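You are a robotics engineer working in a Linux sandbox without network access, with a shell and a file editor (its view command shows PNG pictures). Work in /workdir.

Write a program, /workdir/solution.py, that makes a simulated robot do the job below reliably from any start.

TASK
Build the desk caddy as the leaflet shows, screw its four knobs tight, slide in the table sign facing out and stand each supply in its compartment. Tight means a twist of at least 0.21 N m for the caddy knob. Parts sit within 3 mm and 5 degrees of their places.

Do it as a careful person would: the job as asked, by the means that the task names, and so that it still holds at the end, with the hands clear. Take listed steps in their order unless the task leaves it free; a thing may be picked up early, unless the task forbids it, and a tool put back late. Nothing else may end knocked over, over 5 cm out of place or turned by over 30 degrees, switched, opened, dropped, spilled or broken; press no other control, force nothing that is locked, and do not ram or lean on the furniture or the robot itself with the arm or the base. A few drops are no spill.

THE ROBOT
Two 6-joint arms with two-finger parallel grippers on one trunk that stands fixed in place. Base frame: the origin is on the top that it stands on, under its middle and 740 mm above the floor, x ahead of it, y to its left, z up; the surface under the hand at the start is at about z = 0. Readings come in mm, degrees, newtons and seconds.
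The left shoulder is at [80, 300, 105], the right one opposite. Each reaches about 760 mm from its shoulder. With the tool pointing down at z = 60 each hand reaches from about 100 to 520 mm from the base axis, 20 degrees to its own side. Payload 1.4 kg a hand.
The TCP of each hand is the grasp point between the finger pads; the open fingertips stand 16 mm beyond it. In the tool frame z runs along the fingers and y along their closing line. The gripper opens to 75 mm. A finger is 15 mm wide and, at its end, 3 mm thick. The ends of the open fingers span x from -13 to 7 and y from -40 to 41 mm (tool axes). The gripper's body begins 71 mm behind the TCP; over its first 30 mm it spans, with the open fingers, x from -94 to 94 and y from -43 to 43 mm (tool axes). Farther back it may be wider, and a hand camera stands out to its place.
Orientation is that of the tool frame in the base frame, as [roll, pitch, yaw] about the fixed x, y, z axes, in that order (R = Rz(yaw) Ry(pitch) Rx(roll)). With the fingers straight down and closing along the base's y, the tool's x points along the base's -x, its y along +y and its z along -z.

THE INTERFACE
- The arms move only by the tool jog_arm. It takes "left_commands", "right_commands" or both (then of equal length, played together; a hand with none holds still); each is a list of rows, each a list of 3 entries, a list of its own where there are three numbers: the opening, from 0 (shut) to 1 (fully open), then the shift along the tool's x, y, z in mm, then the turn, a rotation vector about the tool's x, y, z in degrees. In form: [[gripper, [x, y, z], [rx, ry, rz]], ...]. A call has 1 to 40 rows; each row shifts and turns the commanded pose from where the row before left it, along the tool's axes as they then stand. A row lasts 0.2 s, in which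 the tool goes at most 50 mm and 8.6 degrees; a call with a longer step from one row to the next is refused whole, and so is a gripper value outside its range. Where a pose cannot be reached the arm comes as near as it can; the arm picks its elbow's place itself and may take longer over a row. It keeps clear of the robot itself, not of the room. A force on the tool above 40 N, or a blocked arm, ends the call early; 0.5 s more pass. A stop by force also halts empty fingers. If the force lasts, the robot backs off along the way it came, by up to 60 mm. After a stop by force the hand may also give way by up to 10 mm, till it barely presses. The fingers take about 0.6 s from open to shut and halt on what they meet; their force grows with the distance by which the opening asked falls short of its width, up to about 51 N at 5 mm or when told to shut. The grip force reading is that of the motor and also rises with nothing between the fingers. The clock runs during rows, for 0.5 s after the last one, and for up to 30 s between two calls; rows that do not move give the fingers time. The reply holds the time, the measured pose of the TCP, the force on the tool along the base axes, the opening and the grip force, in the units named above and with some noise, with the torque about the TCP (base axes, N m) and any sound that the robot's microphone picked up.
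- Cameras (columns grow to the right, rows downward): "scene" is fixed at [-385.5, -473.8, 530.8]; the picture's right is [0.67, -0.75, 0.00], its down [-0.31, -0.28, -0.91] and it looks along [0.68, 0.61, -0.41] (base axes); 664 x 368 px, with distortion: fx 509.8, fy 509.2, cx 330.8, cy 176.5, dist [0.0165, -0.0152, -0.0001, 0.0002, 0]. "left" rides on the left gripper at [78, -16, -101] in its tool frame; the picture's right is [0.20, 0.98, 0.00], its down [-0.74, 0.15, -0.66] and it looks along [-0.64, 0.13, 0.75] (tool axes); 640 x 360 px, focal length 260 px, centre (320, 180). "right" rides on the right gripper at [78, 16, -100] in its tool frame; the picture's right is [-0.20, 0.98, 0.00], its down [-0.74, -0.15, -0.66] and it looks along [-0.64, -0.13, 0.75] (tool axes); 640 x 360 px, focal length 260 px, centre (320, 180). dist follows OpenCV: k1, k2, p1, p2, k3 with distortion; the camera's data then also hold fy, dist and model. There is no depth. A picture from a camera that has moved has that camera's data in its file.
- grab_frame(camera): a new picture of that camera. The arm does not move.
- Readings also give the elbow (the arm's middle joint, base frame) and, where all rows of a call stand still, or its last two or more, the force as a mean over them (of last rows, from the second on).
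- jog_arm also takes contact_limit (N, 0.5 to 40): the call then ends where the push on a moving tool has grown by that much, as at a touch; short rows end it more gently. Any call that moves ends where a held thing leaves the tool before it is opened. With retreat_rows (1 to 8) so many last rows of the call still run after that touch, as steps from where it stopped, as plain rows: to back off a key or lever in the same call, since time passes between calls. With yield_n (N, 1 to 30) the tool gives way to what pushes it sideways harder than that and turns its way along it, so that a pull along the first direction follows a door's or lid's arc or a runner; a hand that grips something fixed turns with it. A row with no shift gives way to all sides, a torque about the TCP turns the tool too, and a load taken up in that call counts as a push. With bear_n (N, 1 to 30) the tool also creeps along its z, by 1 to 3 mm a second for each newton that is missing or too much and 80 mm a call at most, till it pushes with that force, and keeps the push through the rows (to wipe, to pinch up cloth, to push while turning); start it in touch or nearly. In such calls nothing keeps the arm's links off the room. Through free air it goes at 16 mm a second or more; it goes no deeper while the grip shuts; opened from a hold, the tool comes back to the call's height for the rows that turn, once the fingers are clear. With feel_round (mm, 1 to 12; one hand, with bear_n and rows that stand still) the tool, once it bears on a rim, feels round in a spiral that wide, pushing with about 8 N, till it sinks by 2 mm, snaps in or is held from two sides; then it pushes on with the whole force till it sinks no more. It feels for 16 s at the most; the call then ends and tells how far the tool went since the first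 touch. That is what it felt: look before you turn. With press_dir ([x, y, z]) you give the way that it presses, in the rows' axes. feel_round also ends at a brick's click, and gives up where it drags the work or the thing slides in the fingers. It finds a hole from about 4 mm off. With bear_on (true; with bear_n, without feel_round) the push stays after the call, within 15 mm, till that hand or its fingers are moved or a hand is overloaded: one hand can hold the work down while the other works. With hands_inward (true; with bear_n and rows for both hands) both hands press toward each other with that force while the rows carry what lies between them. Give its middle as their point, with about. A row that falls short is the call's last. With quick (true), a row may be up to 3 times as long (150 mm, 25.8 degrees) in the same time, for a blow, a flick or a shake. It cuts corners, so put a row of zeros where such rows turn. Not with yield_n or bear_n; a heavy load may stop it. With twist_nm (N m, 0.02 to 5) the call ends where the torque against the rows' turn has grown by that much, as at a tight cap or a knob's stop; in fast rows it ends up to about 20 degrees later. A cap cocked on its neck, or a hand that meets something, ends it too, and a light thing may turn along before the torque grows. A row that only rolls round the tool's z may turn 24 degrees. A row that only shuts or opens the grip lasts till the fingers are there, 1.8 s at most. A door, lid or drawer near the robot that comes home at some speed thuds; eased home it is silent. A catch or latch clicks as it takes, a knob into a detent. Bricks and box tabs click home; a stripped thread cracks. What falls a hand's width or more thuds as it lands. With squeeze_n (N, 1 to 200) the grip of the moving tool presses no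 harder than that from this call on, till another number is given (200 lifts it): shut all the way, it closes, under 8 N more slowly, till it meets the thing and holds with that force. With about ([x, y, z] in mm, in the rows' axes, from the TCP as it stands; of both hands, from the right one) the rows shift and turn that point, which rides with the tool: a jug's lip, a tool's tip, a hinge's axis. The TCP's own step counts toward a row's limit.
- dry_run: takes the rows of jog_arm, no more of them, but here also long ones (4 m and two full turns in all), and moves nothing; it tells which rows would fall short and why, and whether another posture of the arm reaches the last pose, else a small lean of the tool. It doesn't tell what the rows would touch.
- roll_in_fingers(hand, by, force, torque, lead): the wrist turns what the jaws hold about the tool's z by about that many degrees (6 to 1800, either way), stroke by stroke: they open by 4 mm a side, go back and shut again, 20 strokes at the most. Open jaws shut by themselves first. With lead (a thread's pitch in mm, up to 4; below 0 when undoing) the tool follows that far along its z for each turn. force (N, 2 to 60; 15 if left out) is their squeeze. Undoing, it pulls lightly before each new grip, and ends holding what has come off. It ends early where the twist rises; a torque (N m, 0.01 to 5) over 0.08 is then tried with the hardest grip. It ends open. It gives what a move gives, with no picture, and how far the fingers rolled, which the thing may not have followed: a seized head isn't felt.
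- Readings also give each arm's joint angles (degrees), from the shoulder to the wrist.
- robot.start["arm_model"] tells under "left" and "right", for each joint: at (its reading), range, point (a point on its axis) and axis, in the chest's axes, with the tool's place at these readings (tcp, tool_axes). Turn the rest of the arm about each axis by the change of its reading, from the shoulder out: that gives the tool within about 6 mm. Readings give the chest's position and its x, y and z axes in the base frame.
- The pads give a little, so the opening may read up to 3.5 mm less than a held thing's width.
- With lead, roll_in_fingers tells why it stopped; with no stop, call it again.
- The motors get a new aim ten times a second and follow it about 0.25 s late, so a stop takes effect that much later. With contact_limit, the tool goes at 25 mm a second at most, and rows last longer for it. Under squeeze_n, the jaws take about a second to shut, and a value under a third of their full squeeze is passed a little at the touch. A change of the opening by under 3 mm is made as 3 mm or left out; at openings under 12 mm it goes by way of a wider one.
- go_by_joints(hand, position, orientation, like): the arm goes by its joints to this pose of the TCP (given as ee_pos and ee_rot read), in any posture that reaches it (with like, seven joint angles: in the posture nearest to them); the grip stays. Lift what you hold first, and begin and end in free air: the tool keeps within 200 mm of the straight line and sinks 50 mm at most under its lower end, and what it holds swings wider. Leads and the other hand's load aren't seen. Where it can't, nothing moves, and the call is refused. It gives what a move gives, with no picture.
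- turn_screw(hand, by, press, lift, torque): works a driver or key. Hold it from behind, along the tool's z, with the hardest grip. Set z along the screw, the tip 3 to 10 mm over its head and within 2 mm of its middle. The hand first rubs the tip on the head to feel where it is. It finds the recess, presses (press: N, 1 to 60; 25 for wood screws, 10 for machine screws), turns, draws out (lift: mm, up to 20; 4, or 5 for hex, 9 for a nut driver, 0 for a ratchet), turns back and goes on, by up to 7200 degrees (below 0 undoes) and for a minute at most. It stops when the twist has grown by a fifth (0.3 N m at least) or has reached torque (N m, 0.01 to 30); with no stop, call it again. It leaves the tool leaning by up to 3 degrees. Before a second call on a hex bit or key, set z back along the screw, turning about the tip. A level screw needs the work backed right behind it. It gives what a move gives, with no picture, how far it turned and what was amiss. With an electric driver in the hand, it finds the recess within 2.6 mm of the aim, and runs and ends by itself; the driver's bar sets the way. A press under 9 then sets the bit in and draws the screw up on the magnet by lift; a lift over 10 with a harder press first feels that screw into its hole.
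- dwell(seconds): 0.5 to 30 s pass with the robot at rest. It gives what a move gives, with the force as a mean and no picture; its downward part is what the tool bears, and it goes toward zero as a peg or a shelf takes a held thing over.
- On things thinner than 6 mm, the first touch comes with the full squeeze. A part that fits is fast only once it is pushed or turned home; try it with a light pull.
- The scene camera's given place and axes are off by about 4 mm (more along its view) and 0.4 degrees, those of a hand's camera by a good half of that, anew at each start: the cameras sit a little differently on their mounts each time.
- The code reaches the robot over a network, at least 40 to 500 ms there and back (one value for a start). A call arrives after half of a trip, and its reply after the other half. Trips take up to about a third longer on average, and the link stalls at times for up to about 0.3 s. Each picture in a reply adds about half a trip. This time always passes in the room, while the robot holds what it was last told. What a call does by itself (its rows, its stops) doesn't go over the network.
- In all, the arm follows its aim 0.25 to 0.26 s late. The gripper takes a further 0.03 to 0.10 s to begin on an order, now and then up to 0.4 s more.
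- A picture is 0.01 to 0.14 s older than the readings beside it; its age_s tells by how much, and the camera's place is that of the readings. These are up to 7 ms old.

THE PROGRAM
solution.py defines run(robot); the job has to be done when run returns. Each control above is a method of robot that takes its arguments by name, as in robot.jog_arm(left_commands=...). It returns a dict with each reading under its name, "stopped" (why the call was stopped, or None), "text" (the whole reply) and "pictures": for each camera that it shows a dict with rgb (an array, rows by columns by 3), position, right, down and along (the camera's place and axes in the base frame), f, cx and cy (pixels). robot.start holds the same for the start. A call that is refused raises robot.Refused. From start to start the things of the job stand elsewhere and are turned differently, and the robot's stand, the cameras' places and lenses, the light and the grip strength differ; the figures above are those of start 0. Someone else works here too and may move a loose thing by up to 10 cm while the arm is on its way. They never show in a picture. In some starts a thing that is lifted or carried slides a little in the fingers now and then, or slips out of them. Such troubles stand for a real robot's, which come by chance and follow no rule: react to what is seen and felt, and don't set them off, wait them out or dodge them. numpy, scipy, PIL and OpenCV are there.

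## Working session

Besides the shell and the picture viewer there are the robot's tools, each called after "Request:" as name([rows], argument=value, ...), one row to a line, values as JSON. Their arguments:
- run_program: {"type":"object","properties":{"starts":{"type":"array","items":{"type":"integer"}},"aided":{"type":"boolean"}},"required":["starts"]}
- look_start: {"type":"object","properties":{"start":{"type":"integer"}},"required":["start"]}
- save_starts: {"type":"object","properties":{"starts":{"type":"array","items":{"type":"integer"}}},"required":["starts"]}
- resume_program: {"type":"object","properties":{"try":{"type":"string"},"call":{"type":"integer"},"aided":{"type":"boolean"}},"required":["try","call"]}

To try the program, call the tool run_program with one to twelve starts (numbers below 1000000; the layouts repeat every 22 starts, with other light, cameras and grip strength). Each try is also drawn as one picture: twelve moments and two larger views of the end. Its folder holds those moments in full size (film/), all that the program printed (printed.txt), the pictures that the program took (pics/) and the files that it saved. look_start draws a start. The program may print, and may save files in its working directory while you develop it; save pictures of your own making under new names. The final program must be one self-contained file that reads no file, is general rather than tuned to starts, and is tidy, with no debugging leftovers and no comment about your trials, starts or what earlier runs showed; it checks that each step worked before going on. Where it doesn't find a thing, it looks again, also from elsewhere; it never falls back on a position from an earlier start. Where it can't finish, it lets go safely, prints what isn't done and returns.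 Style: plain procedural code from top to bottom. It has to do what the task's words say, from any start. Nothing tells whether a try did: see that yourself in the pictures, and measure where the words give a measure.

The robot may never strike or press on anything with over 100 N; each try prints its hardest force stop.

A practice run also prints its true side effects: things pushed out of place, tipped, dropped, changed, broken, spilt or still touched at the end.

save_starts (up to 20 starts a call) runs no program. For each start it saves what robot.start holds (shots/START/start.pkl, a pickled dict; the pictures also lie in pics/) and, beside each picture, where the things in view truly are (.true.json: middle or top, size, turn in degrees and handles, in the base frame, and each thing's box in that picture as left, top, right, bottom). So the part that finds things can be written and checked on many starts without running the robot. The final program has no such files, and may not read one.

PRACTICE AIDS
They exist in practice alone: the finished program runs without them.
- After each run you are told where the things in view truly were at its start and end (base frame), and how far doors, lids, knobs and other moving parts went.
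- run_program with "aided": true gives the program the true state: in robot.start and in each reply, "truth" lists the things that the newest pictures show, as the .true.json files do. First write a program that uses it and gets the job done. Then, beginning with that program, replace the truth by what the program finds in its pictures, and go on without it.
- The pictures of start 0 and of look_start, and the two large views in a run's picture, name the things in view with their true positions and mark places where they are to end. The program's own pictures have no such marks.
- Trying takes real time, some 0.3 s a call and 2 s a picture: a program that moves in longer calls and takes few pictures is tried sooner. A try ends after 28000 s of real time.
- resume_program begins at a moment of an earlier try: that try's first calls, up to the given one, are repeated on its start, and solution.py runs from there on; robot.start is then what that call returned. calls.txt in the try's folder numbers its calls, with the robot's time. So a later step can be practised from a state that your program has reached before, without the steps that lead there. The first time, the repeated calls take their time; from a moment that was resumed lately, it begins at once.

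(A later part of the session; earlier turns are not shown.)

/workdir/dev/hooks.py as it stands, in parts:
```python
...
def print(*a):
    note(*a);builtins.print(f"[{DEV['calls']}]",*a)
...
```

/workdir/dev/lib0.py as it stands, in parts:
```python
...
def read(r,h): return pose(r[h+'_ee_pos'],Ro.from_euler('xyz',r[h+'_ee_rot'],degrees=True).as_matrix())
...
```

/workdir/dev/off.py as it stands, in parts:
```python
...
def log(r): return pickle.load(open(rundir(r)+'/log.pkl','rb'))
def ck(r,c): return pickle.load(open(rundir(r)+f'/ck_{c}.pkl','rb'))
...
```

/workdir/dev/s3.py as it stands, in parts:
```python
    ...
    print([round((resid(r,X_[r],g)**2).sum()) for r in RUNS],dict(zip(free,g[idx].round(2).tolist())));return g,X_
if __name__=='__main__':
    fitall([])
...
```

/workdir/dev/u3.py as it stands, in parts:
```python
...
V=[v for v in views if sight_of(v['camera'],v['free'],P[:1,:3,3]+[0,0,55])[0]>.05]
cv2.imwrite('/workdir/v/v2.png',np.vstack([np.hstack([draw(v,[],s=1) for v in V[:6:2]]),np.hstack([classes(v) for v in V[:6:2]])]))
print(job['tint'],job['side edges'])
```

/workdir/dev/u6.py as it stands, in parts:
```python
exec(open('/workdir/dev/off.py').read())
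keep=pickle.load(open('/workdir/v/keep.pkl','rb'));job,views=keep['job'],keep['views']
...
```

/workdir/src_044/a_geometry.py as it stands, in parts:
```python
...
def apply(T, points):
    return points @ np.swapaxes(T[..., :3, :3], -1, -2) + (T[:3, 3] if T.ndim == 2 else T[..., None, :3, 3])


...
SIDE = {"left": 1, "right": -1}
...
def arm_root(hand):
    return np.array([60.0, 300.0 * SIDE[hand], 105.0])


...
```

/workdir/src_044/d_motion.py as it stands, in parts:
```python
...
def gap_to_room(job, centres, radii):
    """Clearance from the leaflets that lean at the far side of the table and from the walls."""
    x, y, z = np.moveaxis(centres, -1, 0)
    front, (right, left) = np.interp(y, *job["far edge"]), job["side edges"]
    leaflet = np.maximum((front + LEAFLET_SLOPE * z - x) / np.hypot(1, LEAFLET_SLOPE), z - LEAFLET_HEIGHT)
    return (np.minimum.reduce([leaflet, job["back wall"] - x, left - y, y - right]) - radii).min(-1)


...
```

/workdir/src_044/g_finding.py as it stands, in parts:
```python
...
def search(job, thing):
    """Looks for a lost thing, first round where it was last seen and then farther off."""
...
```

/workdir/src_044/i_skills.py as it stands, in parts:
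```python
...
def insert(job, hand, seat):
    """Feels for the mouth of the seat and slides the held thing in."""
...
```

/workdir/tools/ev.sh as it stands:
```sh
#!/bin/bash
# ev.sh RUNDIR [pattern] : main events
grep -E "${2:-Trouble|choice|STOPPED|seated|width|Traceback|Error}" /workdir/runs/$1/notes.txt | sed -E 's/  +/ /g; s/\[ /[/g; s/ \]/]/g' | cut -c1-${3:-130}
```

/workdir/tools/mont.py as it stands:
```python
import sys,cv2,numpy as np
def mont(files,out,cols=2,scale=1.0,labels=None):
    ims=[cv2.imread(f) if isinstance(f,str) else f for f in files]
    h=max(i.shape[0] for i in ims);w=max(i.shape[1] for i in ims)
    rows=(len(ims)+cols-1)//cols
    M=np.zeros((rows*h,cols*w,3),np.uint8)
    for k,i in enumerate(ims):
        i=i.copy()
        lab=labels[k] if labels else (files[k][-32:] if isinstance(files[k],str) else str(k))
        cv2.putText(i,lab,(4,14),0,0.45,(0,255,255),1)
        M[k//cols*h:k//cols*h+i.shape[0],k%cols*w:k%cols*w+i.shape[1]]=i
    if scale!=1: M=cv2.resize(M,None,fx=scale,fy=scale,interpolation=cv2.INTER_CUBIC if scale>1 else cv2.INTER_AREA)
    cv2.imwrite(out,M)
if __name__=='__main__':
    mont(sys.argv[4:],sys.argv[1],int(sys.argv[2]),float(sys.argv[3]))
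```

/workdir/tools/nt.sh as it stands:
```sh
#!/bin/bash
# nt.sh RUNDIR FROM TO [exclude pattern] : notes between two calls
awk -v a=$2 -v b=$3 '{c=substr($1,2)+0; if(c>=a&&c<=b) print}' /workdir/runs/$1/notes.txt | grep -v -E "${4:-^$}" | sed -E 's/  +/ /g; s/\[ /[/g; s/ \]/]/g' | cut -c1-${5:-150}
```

View /workdir/runs/044_start325/film.png

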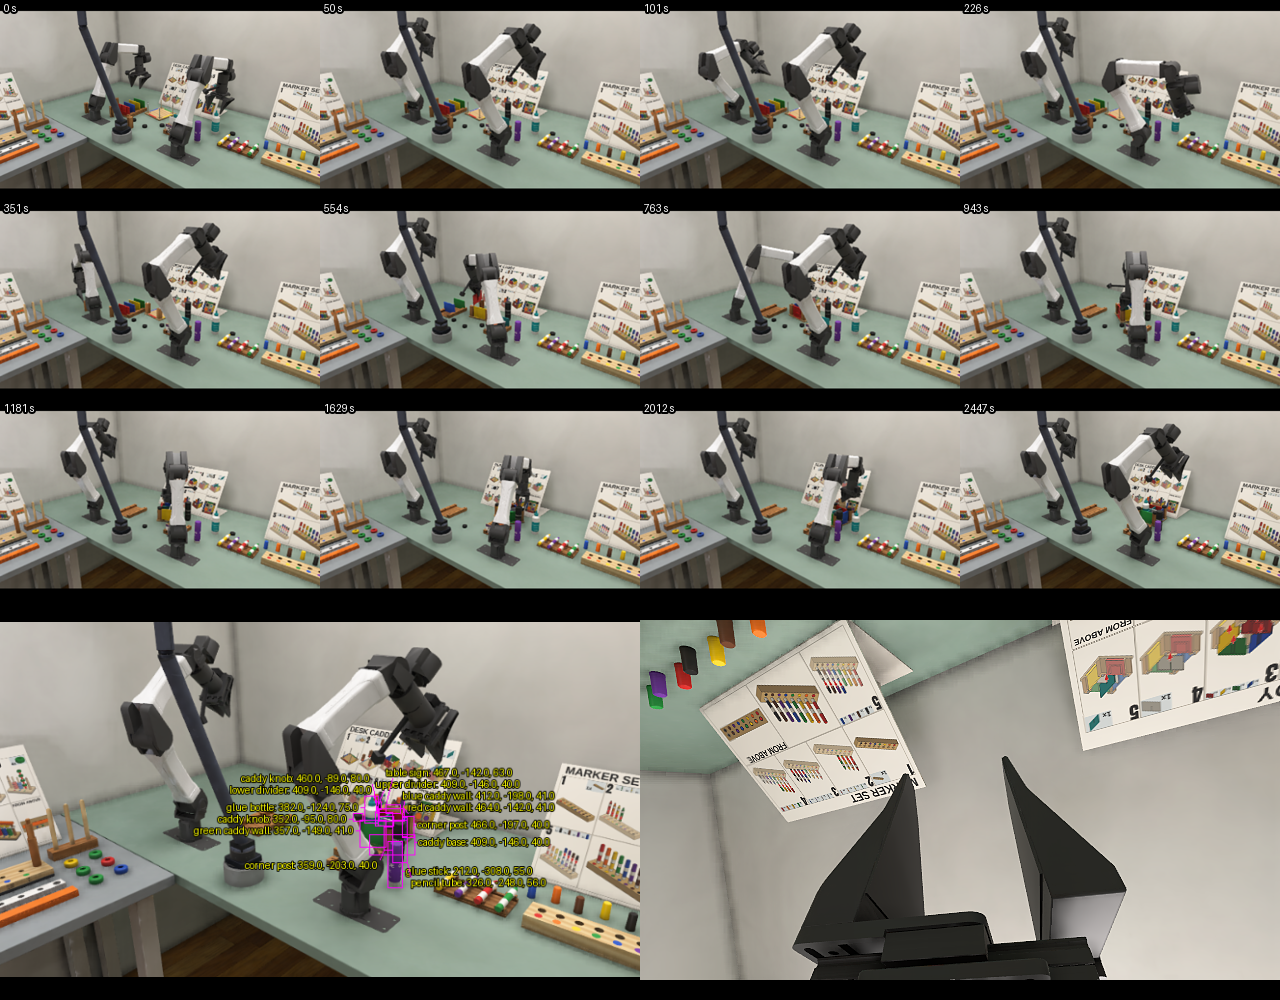

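```bash
cd /workdir && bash tools/ev.sh 044_start325 "found (glue|cray|penc)" 120; cat > dev/map.py <<'EOF'
exec(open('/workdir/dev/off.py').read())
# map.py RUN ck,ck : top view of what is believed
def top(job,s=.8):
    im=np.full((int(900*s),int(1500*s),3),255,np.uint8);c=job['caddy']['pose'][1,3]
    px=lambda p:np.stack([(750-(p[...,1]-c))*s,(750-p[...,0])*s],-1).astype(np.int32)
    for p in px(job['clutter'].data): cv2.circle(im,tuple(map(int,p)),2,(170,170,170),-1)
    y,f=job['far edge'];cv2.polylines(im,[px(np.c_[f,y])],False,(0,0,255),1)
    for t in job['racks']+[t for t in job['things'] if t['state']=='loose']:
        P=px(apply(t['pose'],t['model']['points']));cv2.polylines(im,[cv2.convexHull(P)],True,(200,0,0) if 'name' in t else (0,100,180),1)
        if 'name' in t: cv2.putText(im,t['name'][:10],tuple(map(int,P.mean(0)+[8,-8])),0,.4,(0,0,0),1)
    cv2.line(im,*[tuple(map(int,p)) for p in px(apply(job['caddy']['pose'],np.array([[-40,-60,0],[40,-60,0.]])))],(0,0,255),3)
    for h in SIDE: cv2.circle(im,tuple(map(int,px(arm_root(h)))),30,(0,150,0),1)
    return im[:,int(250*s):int(1250*s)]
if __name__=='__main__' and 'map.py' in sys.argv[0]:
    cv2.imwrite('/workdir/v/v2.png',np.hstack([top(ck(sys.argv[1],int(c))) for c in sys.argv[2].split(',')]))
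EOF
python3 dev/map.py 044_start325 869,1297; ls runs/044_start325/ck_* | tr '\n' ' ' | sed 's/runs.044_start325.//g'
```

```text
[144 196s] found glue bottle 0.76 [350.16 -337.37 0.] 0.0 [0.]
[144 196s] found crayon tube 0.83 [138.58 -245.01 0.] 0.01 [0.]
[144 196s] found glue stick 0.86 [211.8 -310.59 0.] 0.01 [0.]
[144 196s] found pencil tube 0.92 [400.6 -131.63 0.] 0.0 [0.]
ck_1057.pkl ck_1071.pkl ck_1086.pkl ck_1101.pkl ck_1184.pkl ck_1198.pkl ck_1213.pkl ck_1230.pkl ck_1243.pkl ck_1261.pkl ck_1279.pkl ck_1297.pkl ck_1298.pkl ck_1299.pkl ck_1300.pkl ck_1301.pkl ck_1302.pkl ck_1303.pkl ck_1304.pkl ck_1305.pkl ck_144.pkl ck_161.pkl ck_187.pkl ck_204.pkl ck_222.pkl ck_228.pkl ck_245.pkl ck_264.pkl ck_279.pkl ck_297.pkl ck_315.pkl ck_330.pkl ck_348.pkl ck_365.pkl ck_385.pkl ck_402.pkl ck_423.pkl ck_440.pkl ck_457.pkl ck_478.pkl ck_497.pkl ck_517.pkl ck_532.pkl ck_555.pkl ck_572.pkl ck_589.pkl ck_666.pkl ck_682.pkl ck_699.pkl ck_716.pkl ck_843.pkl ck_869.pkl ck_884.pkl ck_899.pkl ck_914.pkl 
```

View /workdir/v/v2.png

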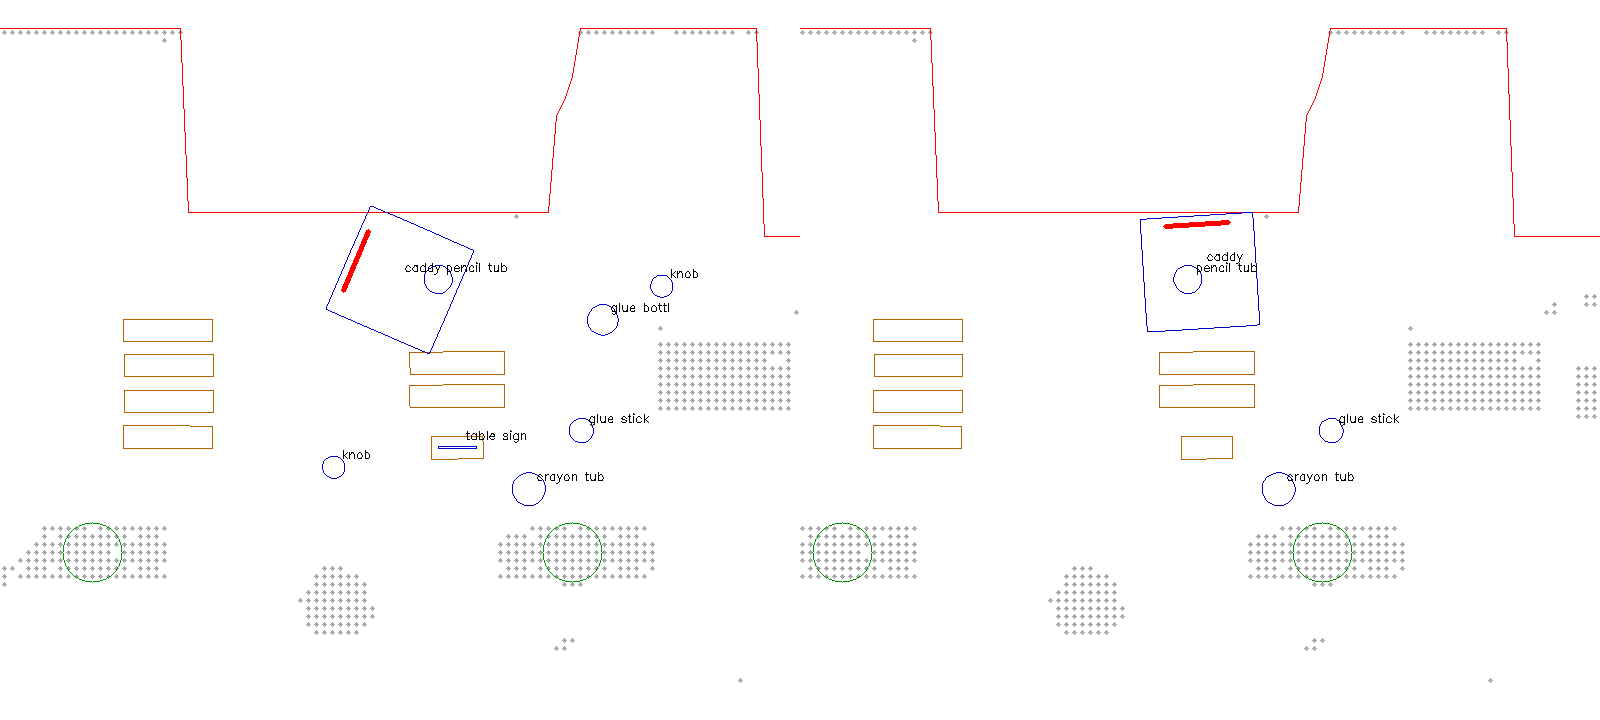

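```bash
cd /workdir && bash tools/nt.sh 044_start325 700 869 "settle|lag|signs|reach miss|in hand|line up" 120 | awk '{$2="";print}' | cut -c1-110
```

```text
[702  locate caddy 0.84 0.8 [0.61 -2.26 -0.71 0.01 -0.09 0.23]
[704  locate caddy 0.88 0.79 [-0.36 -0.08 0.27 -0.01 0.01 0.05]
[706  locate caddy 0.87 0.8 [0.18 0.01 -0.36 -0.07 -0.03 -0.]
[707  lower 2.0 [-0.67 1.13 7.05 -0.14 -0.14 -0.03] [4.6, 2.8, 7.7]
[708  jiggle [-0.43 0.04 7.61 0.31 -0.39 0.18]
[709  turn 100 False 0.15 [0.6, -2.5, 1.7] 26.0 27.84
[710  lower 17.0 [2.24 -7.29 12.05 -0.08 -2.44 -99.95] [-4.8, -3.8, -7.1]
[711  pull [0.35 7.02 0.33 7.37]
[712  lower 5.0 [2.4 -5.5 9.96 0.62 -2.16 -100.04] [6.0, 2.8, 4.6]
[716  locate caddy 0.83 0.71 [1.78 11.42 -0.04 0.37 -0.11 -3.95]
[716  seated knob 0.85 0.89 [0.63 0.16 0.45 -0.54 1.04 0.]
[716  CHECKPOINT before knob
[716  choice tighten right knob 19
[719  locate caddy 0.84 0.72 [-1.13 -0.17 -0.15 -0.13 -0.03 0.2]
[722  locate caddy 0.82 0.74 [-0.05 -0.97 -0.08 -0.09 0.02 -0.03]
[724  width 26.8 27.6
[725  turn 126.0 False 0.08 [-1.8, -1.0, 0.9] 26.8 20.25
[728  locate caddy 0.82 0.75 [2.18 3.93 1.03 0.05 0.06 -2.89]
[730  width 26.8 27.6
[731  turn 126.0 False 0.1 [5.3, 3.8, 2.6] 26.8 20.37
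[734  locate caddy 0.82 0.76 [-0.75 5.97 -0.18 0.06 -0.1 -4.66]
[736  width 26.8 27.6
[737  turn 126.0 False 0.01 [6.2, 5.4, 3.9] 26.8 21.33
[740  locate caddy 0.81 0.75 [0.36 0.04 0.15 -0.03 0.09 -1.19]
[742  width 26.6 27.6
[743  turn 126.0 False 0.12 [4.2, 3.5, 2.9] 26.6 20.43
[746  locate caddy 0.84 0.74 [1.02 2.08 0.25 -0.01 0.01 -1.71]
[748  width 26.4 27.6
[749  turn 126.0 False 0.15 [0.5, 0.2, 1.7] 26.4 19.78
[752  locate caddy 0.82 0.73 [-0.33 0.71 -0.09 -0.02 0. -0.55]
[753  width 26.0 27.6
[754  turn 126.0 False 0.11 [6.0, 3.6, 3.5] 26.0 21.07
[757  locate caddy 0.79 0.72 [-0.81 1.69 -0.05 0.07 -0.07 -1.02]
[758  width 26.2 27.6
[759  turn 126.0 False 0.12 [7.0, 3.9, 4.3] 26.2 21.52
[762  locate caddy 0.81 0.74 [-1.24 -0.55 -0.18 -0.01 0.02 -0.94]
[764  width 26.4 27.6
[765  turn 126.0 False 0.07 [6.7, 5.0, 3.8] 26.4 21.26
[768  locate caddy 0.82 0.72 [0.23 0.2 0.17 -0.01 -0.04 -0.24]
[770  width 26.8 27.6
[771  turn 126.0 False 0.09 [5.0, 3.5, 4.2] 26.8 21.1
[774  locate caddy 0.82 0.72 [-0.29 0.72 -0.04 -0.03 0.08 -0.54]
[775  width 26.8 27.6
[776  turn 126.0 False 0.06 [5.6, 4.3, 4.2] 26.8 21.21
[779  locate caddy 0.79 0.71 [-0.02 0.27 0.13 0.11 0.01 -0.56]
[780  width 26.4 27.6
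[781  turn 126.0 False 0.07 [7.3, 5.7, 4.5] 26.4 21.79
[784  locate caddy 0.82 0.73 [0.23 0.16 -0.22 -0.09 -0.02 -0.55]
[786  width 26.2 27.6
[787  turn 126.0 False 0.1 [3.7, 2.4, 2.7] 26.2 19.9
[790  locate caddy 0.83 0.71 [-0.08 0.99 0.04 -0.06 -0.05 -0.79]
[791  width 26.2 27.6
[792  turn 126.0 False 0.08 [3.3, 2.4, 2.4] 26.2 20.15
[795  locate caddy 0.81 0.72 [-0.34 1.54 0.16 -0.03 -0. -1.88]
[796  width 26.2 27.6
[797  turn 126.0 False 0.11 [2.9, 1.6, 2.5] 26.2 22.0
[800  locate caddy 0.8 0.73 [-1.04 0.58 -0.41 0.1 0.06 -0.54]
[802  width 26.4 27.6
[803  turn 126.0 False 0.11 [2.3, 2.9, 2.9] 26.4 21.72
[806  locate caddy 0.82 0.7 [-0.68 -0.21 0.24 -0.02 0.01 0.14]
[807  width 26.8 27.6
[809  turn 126.0 False 0.05 [3.3, 3.1, 7.5] 26.8 20.43
[812  locate caddy 0.81 0.69 [5.46 2.06 0.11 0.05 -0. -0.68]
[814  width 26.8 27.6
[816  STOPPED jog_arm stopped in row 13 (right hand): the torque grew by the amount asked; the commanded pose 
[816  turn 126.0 True -0.07 [0.5, 0.3, 0.4] 26.8 20.4
[819  locate caddy 0.83 0.69 [1.45 0.58 0.25 -0.04 0.01 0.77]
[821  width 26.4 27.6
[825  turn 3.5 False 0.16 [-4.6, -2.3, 6.5] 26.4 18.25
[826  turn 3.5 False 0.13 [-3.0, -1.7, 6.8] 26.4 18.16
[827  turn 3.5 False 0.13 [-3.5, -2.0, 6.2] 26.4 18.22
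[828  turn 3.5 False 0.16 [-2.8, -1.3, 6.8] 26.4 18.23
[830  turn 3.5 False 0.12 [-3.4, -2.2, 9.8] 26.6 17.47
[831  turn 3.5 False 0.16 [-2.8, -1.7, 10.9] 26.6 17.53
[832  turn 3.5 False 0.17 [-2.2, -1.1, 11.5] 26.6 17.6
[833  turn 3.5 False 0.15 [-1.9, -1.4, 10.1] 26.6 17.65
[835  turn 3.5 False 0.12 [-2.4, -2.7, 13.1] 26.6 17.08
[836  turn 3.5 False 0.19 [-3.1, -3.2, 13.1] 26.6 17.05
[837  turn 3.5 False 0.28 [-2.6, -2.3, 11.8] 26.6 16.73
[838  turn 3.5 False 0.33 [-0.6, -1.4, 13.0] 26.4 16.51
[838  PULLED [0.07 0.04 0.04 0.07 0.02 0.07 0.08 0.05 0.02 0.1 0.19 0.24] 0.1
[841  locate caddy 0.21 0.42 [-11.2 18.78 -2.85 -0.55 -0.76 -18.]
[841  locate caddy 0.89 0.8 [-19.05 39.51 -0.6 0.07 0.07 -32.06]
[843  locate caddy 0.89 0.75 [-0.56 0.79 -0.74 0. -0.2 -0.03]
[843  CHECKPOINT before knob
[843  choice tighten right knob 17
[847  locate caddy 0.85 0.76 [-1.31 1.32 0.65 0.06 0.08 -0.31]
[850  locate caddy 0.84 0.75 [2.5 -2.48 -0.56 -0.12 -0.11 0.3]
[852  locate caddy 0.84 0.75 [-0.34 0.39 -0.22 0. 0.03 0.]
[854  width 26.2 27.6
[858  turn 3.5 False 0.12 [-2.0, -2.0, 9.2] 26.0 18.89
[859  turn 3.5 False 0.26 [-3.2, -4.2, 7.4] 26.0 18.82
[860  turn 3.5 False 0.27 [-2.5, -3.5, 8.3] 26.0 18.73
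[861  turn 3.5 False 0.24 [-1.3, -3.3, 9.3] 26.0 18.88
[863  turn 3.5 False 0.27 [-2.3, -2.5, 13.6] 26.2 18.27
[864  turn 3.5 False 0.23 [-3.0, -1.8, 12.8] 26.2 18.13
[865  turn 3.5 False 0.45 [-5.0, -2.8, 11.9] 26.2 18.07
[865  PULLED [0.02 0.17 0.18 0.14 0.18 0.14 0.35] 0.1
[869  locate caddy 0.83 0.8 [-10.39 16.33 0.1 0.07 0.01 -13.5]
[869  CHECKPOINT before knob
[869  direct knob inf
[869  choice slide_caddy right yellow wall 10.0 [400.24 -118.85] 156.66
```

```bash
cd /workdir && cat > dev/u9.py <<'EOF'
import re,sys,glob,numpy as np
for d in sorted(glob.glob('/workdir/runs/'+sys.argv[1]+'*')):
    L=open(d+'/notes.txt').read().split('\n');print(d[-12:])
    for i,l in enumerate(L):
        if 'PULLED' in l:
            T=[];j=i-1
            while 'turn 3.5' in L[j]: m=re.search(r'False (\S+) \[(.*?)\] \S+ (\S+)',L[j]);T.insert(0,(float(m[1]),float(m[2].split(',')[2]),float(m[3])));j-=1
            loc=[x for x in L[i:i+6] if 'locate caddy' in x];y=[float(re.findall(r'(\S+)\s*\]$',x)[0]) for x in loc if float(x.split()[4])>.4][:1]
            T=np.array(T);print('  ',l.split()[0][1:],'n',len(T),'tw',' '.join(f'{x*100:.0f}' for x in T[:,0]),'| F',' '.join(f'{x:.0f}' for x in T[::4,1]),'| z',T[0,2],T[-1,2],'idle',l.split()[-1],'spin',y)
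EOF
python3 dev/u9.py 044
```

```text
044_start311
   681 n 12 tw 8 12 8 6 11 6 4 3 10 9 7 5 | F 10 12 13 | z 20.09 19.43 idle 0.08 spin [0.25]
   718 n 10 tw 21 27 23 28 33 26 35 36 40 45 | F 9 11 13 | z 20.16 18.93 idle 0.08 spin [-6.98]
   821 n 4 tw 32 40 39 48 | F 11 | z 19.39 19.14 idle 0.08 spin [-2.09]
   893 n 12 tw 7 12 6 4 6 8 0 5 7 7 5 10 | F 11 15 15 | z 20.29 19.78 idle 0.08 spin [0.27]
   916 n 12 tw 11 12 10 6 6 6 8 10 8 8 5 9 | F 10 15 14 | z 21.69 21.12 idle 0.08 spin [0.09]
   950 n 12 tw 7 9 10 6 5 8 6 9 11 6 6 7 | F 11 10 14 | z 21.8 21.12 idle 0.08 spin [0.06]
   990 n 12 tw 10 6 11 6 10 8 8 13 5 8 8 8 | F 11 16 16 | z 20.85 20.05 idle 0.08 spin [-0.22]
   1025 n 12 tw 7 4 6 11 7 9 5 7 5 5 9 7 | F 11 16 14 | z 20.53 20.14 idle 0.08 spin [0.14]
   1054 n 12 tw 7 9 10 8 7 8 5 9 8 3 6 9 | F 10 16 16 | z 20.81 20.04 idle 0.08 spin [0.05]
   1116 n 12 tw 3 12 8 13 10 14 12 11 8 11 9 6 | F 10 13 13 | z 21.33 20.95 idle 0.08 spin [0.07]
   1146 n 12 tw 9 9 7 8 5 8 8 9 7 8 6 10 | F 11 15 14 | z 20.13 19.37 idle 0.08 spin [0.43]
   1190 n 6 tw 22 23 23 34 36 43 | F 10 14 | z 20.72 18.77 idle 0.08 spin [-0.47]
   1260 n 12 tw 8 8 12 7 9 9 10 13 12 10 11 8 | F 11 16 16 | z 20.91 20.18 idle 0.08 spin [-0.36]
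   1289 n 12 tw 11 8 14 9 12 6 4 7 13 9 10 6 | F 10 15 14 | z 20.39 19.97 idle 0.08 spin [-0.34]
   1318 n 12 tw 12 8 8 5 9 16 3 6 8 8 7 12 | F 10 15 18 | z 21.11 19.83 idle 0.08 spin [-0.29]
   1342 n 12 tw 10 8 11 10 8 9 9 8 10 11 12 6 | F 11 13 10 | z 20.1 19.31 idle 0.08 spin [-0.4]
   1366 n 12 tw 8 9 8 11 13 11 7 11 10 10 -2 10 | F 10 16 16 | z 20.36 20.0 idle 0.08 spin [-0.1]
   1390 n 12 tw 7 11 10 10 6 12 10 6 7 9 7 11 | F 10 16 14 | z 20.29 19.48 idle 0.08 spin [-0.48]
   1414 n 12 tw 6 8 6 3 5 9 8 11 8 7 7 10 | F 11 15 14 | z 20.6 19.63 idle 0.08 spin [-0.37]
   1438 n 12 tw 13 7 10 8 9 7 9 6 8 8 7 11 | F 10 14 13 | z 19.53 19.4 idle 0.08 spin [-0.24]
   1462 n 12 tw 12 10 8 5 2 5 4 5 8 8 6 9 | F 12 15 14 | z 20.38 19.66 idle 0.08 spin [-0.64]
   1485 n 12 tw 10 9 7 11 4 7 7 6 2 10 11 9 | F 7 14 16 | z 21.34 20.7 idle 0.08 spin [-0.26]
   1531 n 12 tw 8 10 11 10 8 8 8 12 8 5 10 11 | F 10 15 16 | z 22.18 21.33 idle 0.08 spin [-0.15]
   1560 n 12 tw 10 7 1 6 9 8 7 12 6 9 9 12 | F 11 16 15 | z 21.18 20.32 idle 0.08 spin [-0.14]
   1589 n 12 tw 5 10 7 9 8 8 8 0 7 11 9 6 | F 12 15 15 | z 21.46 20.97 idle 0.08 spin [-0.01]
   1619 n 12 tw 10 10 5 10 6 7 4 11 6 5 7 9 | F 9 16 13 | z 20.42 19.4 idle 0.08 spin [-0.01]
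   1643 n 12 tw 4 7 5 9 0 5 9 7 14 10 9 5 | F 11 14 13 | z 20.08 19.39 idle 0.08 spin [-0.51]
   1706 n 12 tw 30 30 28 38 36 35 22 22 31 35 41 41 | F 10 15 12 | z 20.44 18.73 idle 0.08 spin [-16.1]
   1745 n 10 tw 38 38 41 27 36 38 27 24 39 50 | F 11 15 14 | z 20.21 17.66 idle 0.08 spin [-7.01]
044_start313
   668 n 6 tw 23 26 35 39 42 49 | F 9 13 | z 18.95 17.97 idle 0.11 spin [-0.88]
   777 n 12 tw 8 7 5 7 7 7 7 6 8 7 6 8 | F 8 15 15 | z 19.73 18.6 idle 0.08 spin [-0.1]
   805 n 7 tw 11 17 21 25 30 39 43 | F 9 12 | z 19.93 19.17 idle 0.08 spin [-2.2]
   913 n 12 tw 10 2 7 8 6 6 11 3 9 7 5 11 | F 9 12 15 | z 19.39 18.4 idle 0.08 spin [-0.76]
   957 n 12 tw 21 21 27 23 21 20 21 26 26 22 28 29 | F 6 11 13 | z 20.81 19.63 idle 0.08 spin [-33.59]
   987 n 12 tw 11 12 10 26 29 23 9 16 12 22 27 37 | F 9 14 15 | z 19.32 17.54 idle 0.08 spin [-23.96]
   1009 n 4 tw 21 26 29 42 | F 13 | z 18.71 18.54 idle 0.08 spin [-1.36]
   1155 n 12 tw 29 34 32 36 33 33 33 42 39 38 34 45 | F 8 11 12 | z 18.43 18.02 idle 0.09 spin [-31.56]
044_start325
   662 n 4 tw 27 25 39 45 | F 9 | z 19.47 19.21 idle 0.09 spin [-0.06]
   838 n 12 tw 16 13 13 16 12 16 17 15 12 19 28 33 | F 6 10 13 | z 18.25 16.51 idle 0.1 spin [-32.06]
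   865 n 7 tw 12 26 27 24 27 23 45 | F 9 14 | z 18.89 18.07 idle 0.1 spin [-13.5]
   1016 n 12 tw 9 10 9 7 6 7 8 7 6 6 4 7 | F 6 13 11 | z 17.45 17.07 idle 0.08 spin [0.07]
   1053 n 5 tw 32 32 36 41 45 | F 8 14 | z 19.79 18.78 idle 0.08 spin [0.35]
   1180 n 6 tw 28 30 32 31 38 44 | F 6 9 | z 18.01 16.96 idle 0.08 spin [-0.62]
044_start326
   703 n 5 tw 28 29 36 40 44 | F 8 15 | z 20.83 20.27 idle 0.08 spin [-3.31]
   822 n 5 tw 19 29 28 36 44 | F 10 13 | z 20.56 20.05 idle 0.08 spin [-1.58]
   896 n 12 tw 8 7 4 7 8 8 8 5 6 5 3 7 | F 10 14 15 | z 20.11 19.1 idle 0.08 spin [-0.11]
   920 n 12 tw 6 10 6 7 3 5 5 6 5 6 4 9 | F 10 13 14 | z 19.69 18.7 idle 0.08 spin [0.51]
   944 n 12 tw 8 12 5 -4 7 4 1 5 4 6 8 9 | F 9 14 13 | z 20.97 20.23 idle 0.08 spin [0.1]
   968 n 12 tw 5 5 8 7 10 4 6 5 3 9 7 8 | F 9 13 15 | z 21.06 20.41 idle 0.08 spin [-0.42]
   992 n 12 tw 11 3 7 5 11 9 6 6 4 5 8 4 | F 10 15 15 | z 19.85 18.81 idle 0.08 spin [0.49]
   1027 n 12 tw 8 3 7 7 6 10 5 1 9 6 6 8 | F 9 13 14 | z 20.77 19.62 idle 0.08 spin [0.15]
   1057 n 12 tw 2 8 8 10 6 3 6 7 6 8 3 11 | F 8 14 15 | z 20.7 19.62 idle 0.08 spin [0.02]
   1084 n 2 tw 27 42 | F 9 | z 20.01 20.5 idle 0.08 spin [0.4]
   1179 n 12 tw 8 11 10 10 5 2 8 7 10 6 6 8 | F 10 16 16 | z 19.93 18.8 idle 0.08 spin [-0.35]
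   1203 n 12 tw 8 5 10 10 6 7 4 4 3 6 6 8 | F 10 15 14 | z 20.51 19.93 idle 0.08 spin [-0.53]
   1227 n 12 tw 7 4 12 6 4 12 8 8 5 6 7 7 | F 9 16 15 | z 20.6 19.18 idle 0.08 spin [-0.07]
   1251 n 12 tw 2 7 6 10 7 3 3 8 4 6 7 5 | F 10 14 14 | z 19.22 18.82 idle 0.08 spin [-0.22]
   1274 n 12 tw 9 6 5 10 4 7 10 6 6 10 8 6 | F 10 16 14 | z 21.48 20.59 idle 0.08 spin [-0.14]
   1304 n 12 tw 10 6 7 9 2 5 6 7 8 4 7 9 | F 10 15 15 | z 19.62 19.1 idle 0.08 spin [-0.31]
   1328 n 12 tw 13 11 8 4 6 8 8 1 2 4 6 5 | F 10 14 14 | z 20.07 19.61 idle 0.08 spin [-0.57]
   1357 n 12 tw 6 10 9 3 7 5 4 9 1 9 8 7 | F 11 14 14 | z 19.98 19.45 idle 0.08 spin [-0.17]
   1381 n 12 tw 7 5 10 9 7 5 7 3 5 8 6 5 | F 9 15 15 | z 20.26 19.64 idle 0.08 spin [-0.28]
   1411 n 12 tw 5 9 9 8 -1 5 6 4 5 5 4 6 | F 9 15 14 | z 21.47 20.46 idle 0.08 spin [0.05]
   1435 n 12 tw 13 10 5 10 5 11 3 4 7 3 5 3 | F 12 15 17 | z 20.26 18.89 idle 0.08 spin [-0.08]
   1459 n 12 tw 5 7 9 5 5 10 6 4 10 6 10 10 | F 10 15 14 | z 20.98 20.28 idle 0.08 spin [0.31]
   1483 n 12 tw 3 8 11 5 6 9 4 5 7 7 7 8 | F 11 14 14 | z 19.93 19.25 idle 0.08 spin [-0.12]
   1526 n 12 tw 24 28 25 25 27 26 32 30 35 25 28 39 | F 10 15 13 | z 20.2 18.59 idle 0.08 spin [-26.03]
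   1549 n 7 tw 21 21 28 32 35 40 43 | F 12 17 | z 20.37 17.81 idle 0.08 spin [-9.48]
044_start327
   606 n 12 tw 8 9 11 10 9 13 12 10 11 7 9 10 | F 7 14 17 | z 19.98 18.82 idle 0.08 spin [0.2]
   630 n 12 tw 10 12 5 16 5 14 11 10 10 14 10 10 | F 9 14 13 | z 20.38 19.92 idle 0.08 spin [0.78]
   654 n 12 tw 7 6 9 5 9 8 12 8 9 11 11 13 | F 9 16 14 | z 19.9 19.35 idle 0.08 spin [0.23]
   678 n 12 tw 2 10 7 11 10 8 10 9 8 8 14 15 | F 9 15 13 | z 20.51 19.96 idle 0.08 spin [-0.14]
   702 n 12 tw 15 10 11 11 9 12 7 12 8 6 8 9 | F 9 14 13 | z 19.87 19.54 idle 0.08 spin [0.28]
   731 n 12 tw 7 14 12 10 12 11 15 10 11 14 16 14 | F 10 13 15 | z 21.71 21.16 idle 0.08 spin [-0.68]
   761 n 12 tw 6 10 12 8 11 6 6 11 10 9 12 15 | F 9 15 15 | z 20.28 19.6 idle 0.08 spin [-0.09]
   785 n 12 tw 8 13 7 14 10 10 6 10 8 12 10 8 | F 10 13 14 | z 20.25 19.9 idle 0.08 spin [-0.76]
   815 n 12 tw 5 9 9 11 8 13 9 11 8 6 10 13 | F 8 14 15 | z 20.44 20.07 idle 0.08 spin [-0.47]
   846 n 5 tw 29 29 36 36 46 | F 9 13 | z 19.39 19.06 idle 0.08 spin [-1.57]
   946 n 3 tw 29 39 43 | F 7 | z 19.97 19.99 idle 0.08 spin [-2.44]
   1053 n 5 tw 30 27 39 31 49 | F 8 14 | z 20.2 19.96 idle 0.09 spin [-2.4]
   1134 n 12 tw 8 11 15 9 10 10 7 12 10 12 10 10 | F 12 15 14 | z 20.93 20.29 idle 0.08 spin [0.16]
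   1158 n 12 tw 7 7 9 9 6 13 9 13 8 13 10 11 | F 12 15 14 | z 20.58 20.15 idle 0.08 spin [-0.2]
   1182 n 12 tw 8 11 13 14 11 9 9 11 9 11 7 10 | F 10 15 14 | z 19.17 18.75 idle 0.08 spin [-0.23]
   1217 n 12 tw 11 8 10 10 9 12 11 15 6 8 7 8 | F 11 14 15 | z 20.47 20.04 idle 0.08 spin [0.43]
   1241 n 12 tw 12 9 8 12 9 7 10 8 10 14 10 8 | F 11 14 15 | z 20.75 20.42 idle 0.08 spin [-0.04]
   1270 n 12 tw 1 12 7 13 12 10 9 7 7 8 8 13 | F 13 15 16 | z 22.03 21.06 idle 0.08 spin [0.14]
   1343 n 12 tw 15 8 11 7 8 15 6 10 5 9 12 8 | F 11 16 16 | z 22.01 20.83 idle 0.08 spin [0.07]
   1389 n 3 tw 28 34 42 | F 7 | z 19.78 19.68 idle 0.08 spin [-1.48]
044_start328
   666 n 9 tw 26 23 29 29 40 28 42 31 48 | F 9 14 13 | z 19.97 18.78 idle 0.1 spin [-10.09]
   734 n 12 tw 8 8 7 14 11 8 8 10 8 5 4 7 | F 8 15 14 | z 19.19 18.85 idle 0.08 spin [-0.53]
   757 n 12 tw 10 12 11 5 7 8 7 8 5 11 11 11 | F 9 14 13 | z 21.91 20.96 idle 0.08 spin [-0.64]
   792 n 12 tw 9 8 7 10 5 10 6 5 6 8 3 8 | F 8 15 15 | z 20.28 19.28 idle 0.08 spin [-0.55]
   816 n 12 tw 13 9 9 15 7 5 10 7 11 8 10 8 | F 7 16 16 | z 20.45 19.79 idle 0.08 spin [-0.13]
   839 n 12 tw 5 7 8 8 7 12 6 4 5 8 6 8 | F 9 15 14 | z 21.32 20.58 idle 0.08 spin [0.26]
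   874 n 12 tw 4 11 10 9 6 6 9 4 4 7 7 7 | F 7 14 14 | z 20.31 19.49 idle 0.08 spin [-0.04]
   899 n 5 tw 25 31 32 35 47 | F 8 13 | z 20.14 19.67 idle 0.08 spin [-1.58]
   1010 n 5 tw 28 26 33 39 45 | F 9 12 | z 20.43 19.67 idle 0.11 spin [-1.02]
   1085 n 12 tw 7 14 7 8 12 12 11 9 5 7 6 10 | F 10 14 14 | z 21.04 20.49 idle 0.08 spin [-0.39]
   1136 n 12 tw 8 11 7 12 11 12 10 8 14 8 11 9 | F 10 16 13 | z 21.27 20.7 idle 0.08 spin [0.09]
   1166 n 12 tw 5 10 7 7 6 10 12 8 9 14 5 12 | F 11 14 15 | z 20.96 20.4 idle 0.08 spin [0.25]
   1191 n 6 tw 25 31 31 18 31 42 | F 9 16 | z 21.33 19.3 idle 0.08 spin [-7.2]
```

```bash
cd /workdir && cat > dev/u10.py <<'EOF'
exec(open('/workdir/dev/off.py').read())
# u10.py RUN a b hand: drives with forces
r=sys.argv[1];a,b=int(sys.argv[2]),int(sys.argv[3]);h=sys.argv[4]
for l in log(r):
    if l[0]=='call' and a<=l[1]<=b and l[2]=='jog_arm':
        d=l[4];R=l[3][h+'_commands'];print(l[1],len(R),np.sum([x[1] for x in R],0).round(1),np.sum([x[2] for x in R],0).round(1),'z',d[h+'_ee_pos'][2],'yaw',d[h+'_ee_rot'][2],d[h+'_wrist_force'],d[h+'_moment'][2],d[h+'_gripper_width'],(d.get('stopped') or '')[:18],l[3].get('twist_nm',''))
EOF
python3 dev/u10.py 044_start325 814 840 right;python3 dev/u10.py 044_start311 1318 1345 left | head -24; sed -n 143,149p src/d_motion.py
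```

```text
814 6 [0. 0. 0.] [0. 0. 0.] z 102.1 yaw -45.6 [1.9, 0.2, 0.7] 0.04 26.8  
815 3 [-0.6  1.2 16.2] [-1.1  0.  -0. ] z 101.5 yaw -45.6 [2.6, 3.0, 9.9] 0.01 26.8  
816 19 [ 6.7 -4.7 -1.2] [  1.9  -1.5 126.4] z 97.9 yaw -126.6 [0.5, 0.3, 0.4] -0.07 26.8 stopped in row 13  0.12
817 1 [-4.4 -0.3  0.5] [-0.9  0.2 -0.1] z 97.9 yaw -126.7 [-4.9, -4.1, 0.1] -0.01 26.8  
818 9 [-1.9  2.6 -7.7] [ -0.1  -0.4 -81.4] z 102.8 yaw -45.3 [3.4, 2.5, 2.2] -0.05 55.7  
820 2 [3.2 2.9 0.1] [-0.2  0.   0.1] z 101.7 yaw -45.1 [2.3, 3.5, 0.3] -0.07 55.7  
821 6 [0. 0. 0.] [0. 0. 0.] z 101.6 yaw -44.7 [1.9, 2.4, 1.0] -0.08 26.4  
822 3 [-2.3  1.3 17.8] [-1. -0. -0.] z 100.7 yaw -44.8 [4.1, 3.9, 11.2] -0.06 26.4  
823 2 [-0.7  0.2  3.8] [ 0. -0.  0.] z 100.6 yaw -44.8 [3.2, 5.4, 12.3] -0.05 26.4  
824 2 [-0.3  0.2  2.7] [ 0. -0.  0.] z 100.4 yaw -44.8 [2.3, 3.5, 13.6] -0.07 26.4  
825 3 [ 1.8 -1.2 -3.6] [ 0.2 -0.3  4.1] z 100.1 yaw -47.3 [-4.6, -2.3, 6.5] 0.16 26.4  
826 3 [-0.7  0.1  0.4] [-0.  -0.3  3.5] z 99.9 yaw -50.7 [-3.0, -1.7, 6.8] 0.13 26.4  
827 3 [-0.4  0.1  0.3] [-0.  -0.2  3.5] z 99.8 yaw -54.3 [-3.5, -2.0, 6.2] 0.13 26.4  
828 3 [0.1 0.  0.2] [ 0.  -0.   3.5] z 99.7 yaw -57.6 [-2.8, -1.3, 6.8] 0.16 26.4  
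829 3 [-0.8  2.3 12.2] [-0.2  0.  -0.2] z 98.9 yaw -58.1 [2.6, 2.7, 17.2] 0.11 26.6  
830 3 [ 0.8 -1.8 -3.8] [ 0.2 -0.   3.7] z 98.9 yaw -60.8 [-3.4, -2.2, 9.8] 0.12 26.6  
831 3 [0.1 0.  0.2] [ 0.  -0.   3.5] z 98.8 yaw -64.6 [-2.8, -1.7, 10.9] 0.16 26.6  
832 3 [0.1 0.  0.2] [ 0.  -0.   3.5] z 98.8 yaw -67.6 [-2.2, -1.1, 11.5] 0.17 26.6  
833 3 [0.1 0.  0.2] [ 0.  -0.   3.5] z 98.6 yaw -71.5 [-1.9, -1.4, 10.1] 0.15 26.6  
834 2 [0.2 2.1 8.9] [-0.2  0.1 -0.1] z 98.2 yaw -71.7 [0.2, 1.4, 15.9] 0.11 26.6  
835 3 [-0.  -1.9 -3.7] [ 0.2 -0.1  3.6] z 97.9 yaw -74.5 [-2.4, -2.7, 13.1] 0.12 26.6  
836 3 [0.2 0.  0.2] [ 0.  -0.   3.5] z 97.7 yaw -78.3 [-3.1, -3.2, 13.1] 0.19 26.6  
837 3 [ 0.2 -0.   0.2] [ 0.  -0.   3.5] z 97.3 yaw -81.0 [-2.6, -2.3, 11.8] 0.28 26.6  
838 3 [ 0.2 -0.   0.2] [ 0.  -0.   3.5] z 96.9 yaw -84.1 [-0.6, -1.4, 13.0] 0.33 26.4  
839 3 [ -2.7  -1.6 -38.4] [ 0.9 -0.7 -4.3] z 102.2 yaw -83.5 [-6.2, -6.3, -6.0] -0.15 26.2  
840 7 [0.6 0.1 0.9] [ -0.1   0.8 -38.7] z 103.6 yaw -45.2 [3.3, 3.4, 2.3] -0.06 55.3  
1318 3 [0.1 0.  0.1] [-0.1  0.   3.5] z 92.8 yaw 170.9 [-0.7, 3.3, 16.0] 0.12 26.4  
1319 2 [  1.6   1.6 -19.5] [-0.1  0.2 -2.2] z 94.1 yaw 171.6 [-3.1, 2.3, -4.2] -0.03 26.4  
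1320 7 [1.5 2.8 2.4] [ -0.4   0.3 -40.9] z 95.2 yaw -147.7 [0.8, -0.9, 1.7] -0.05 55.4  
1322 6 [ 0. -0.  0.] [0. 0. 0.] z 95.1 yaw -147.5 [0.8, -2.5, 1.8] -0.05 26.3  
1323 6 [ 1.9 -6.4  2.8] [ 0.4 -0.  85. ] z 95.2 yaw -153.1 [1.2, -2.2, 2.0] -0.06 26.3 stopped in row 3 ( 0.24
1324 1 [-3.4  0.5 -2.5] [-0.6 -0.6  0.1] z 95.0 yaw -153.0 [-1.9, -0.6, -2.8] -0.04 26.3  
1325 6 [1.5 3.3 1.9] [-0.5  0.2 -5.4] z 97.4 yaw -147.6 [0.6, -0.8, 0.6] -0.06 55.3  
1327 3 [ 3.3 -2.4  3.3] [ 0.5 -0.1  0.2] z 94.1 yaw -147.2 [2.8, 0.7, 1.4] -0.05 55.3  
1328 6 [0. 0. 0.] [0. 0. 0.] z 94.0 yaw -147.2 [2.1, -2.4, 2.5] 0.0 26.7  
1329 3 [ 0.1  0.4 12.9] [-0.4  0.1 -0. ] z 93.4 yaw -147.3 [2.5, -1.1, 15.2] -0.03 26.7  
1330 3 [-1.2 -3.7 -3.8] [ 0.9 -0.3  4.1] z 93.4 yaw -150.1 [0.3, 2.9, 10.9] 0.1 26.7  
1331 3 [ 0.2 -0.   0.1] [-0.   0.   3.5] z 93.2 yaw -153.7 [-0.2, 3.6, 11.5] 0.08 26.7  
1332 3 [ 0.2 -0.   0.1] [-0.   0.   3.5] z 93.2 yaw -157.3 [-0.3, 3.1, 12.3] 0.11 26.7  
1333 3 [ 0.2 -0.   0.1] [-0.   0.   3.5] z 93.2 yaw -160.7 [1.2, 2.4, 12.3] 0.1 26.7  
1334 2 [2.4 3.9 6.4] [-0.8  0.5 -0.1] z 92.9 yaw -160.8 [2.4, 1.2, 17.4] 0.06 26.7  
1335 3 [-2.1 -3.8 -3.7] [ 0.8 -0.5  3.6] z 93.0 yaw -164.1 [-0.1, 2.2, 13.4] 0.08 26.7  
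1336 3 [ 0.2 -0.1  0.1] [-0.   0.   3.5] z 92.8 yaw -168.0 [-0.7, 3.2, 12.1] 0.09 26.7  
1337 3 [ 0.2 -0.1  0.1] [-0.   0.   3.5] z 92.8 yaw -171.4 [0.0, 0.7, 12.5] 0.09 26.7  
1338 3 [ 0.2 -0.1  0.1] [-0.   0.   3.5] z 92.6 yaw -174.8 [1.2, 2.6, 13.1] 0.08 26.7  
1339 3 [ 0.2 -0.1  0.1] [-0.   0.   3.5] z 92.4 yaw -178.7 [-0.6, 3.8, 10.3] 0.1 26.7  
1340 3 [ 0.2 -0.1  0.1] [-0.   0.   3.5] z 92.3 yaw 177.8 [-0.8, 2.9, 12.6] 0.11 26.7  
1341 3 [ 0.2 -0.1  0.1] [-0.   0.   3.5] z 92.3 yaw 174.4 [0.7, 2.2, 12.3] 0.12 26.7  
1342 3 [ 0.2 -0.1  0.1] [-0.   0.   3.5] z 92.1 yaw 170.9 [0.2, 0.7, 13.5] 0.06 26.7  
1343 2 [  1.6   1.8 -16.4] [-0.1  0.2 -2. ] z 93.0 yaw 171.5 [-1.9, 2.1, -4.9] -0.07 26.7  


# ---------------------------------------------------------------- moving

FRICTION = np.array([0.2, 0.42, 0.47, 0.38, 0.35, 0.3])
```

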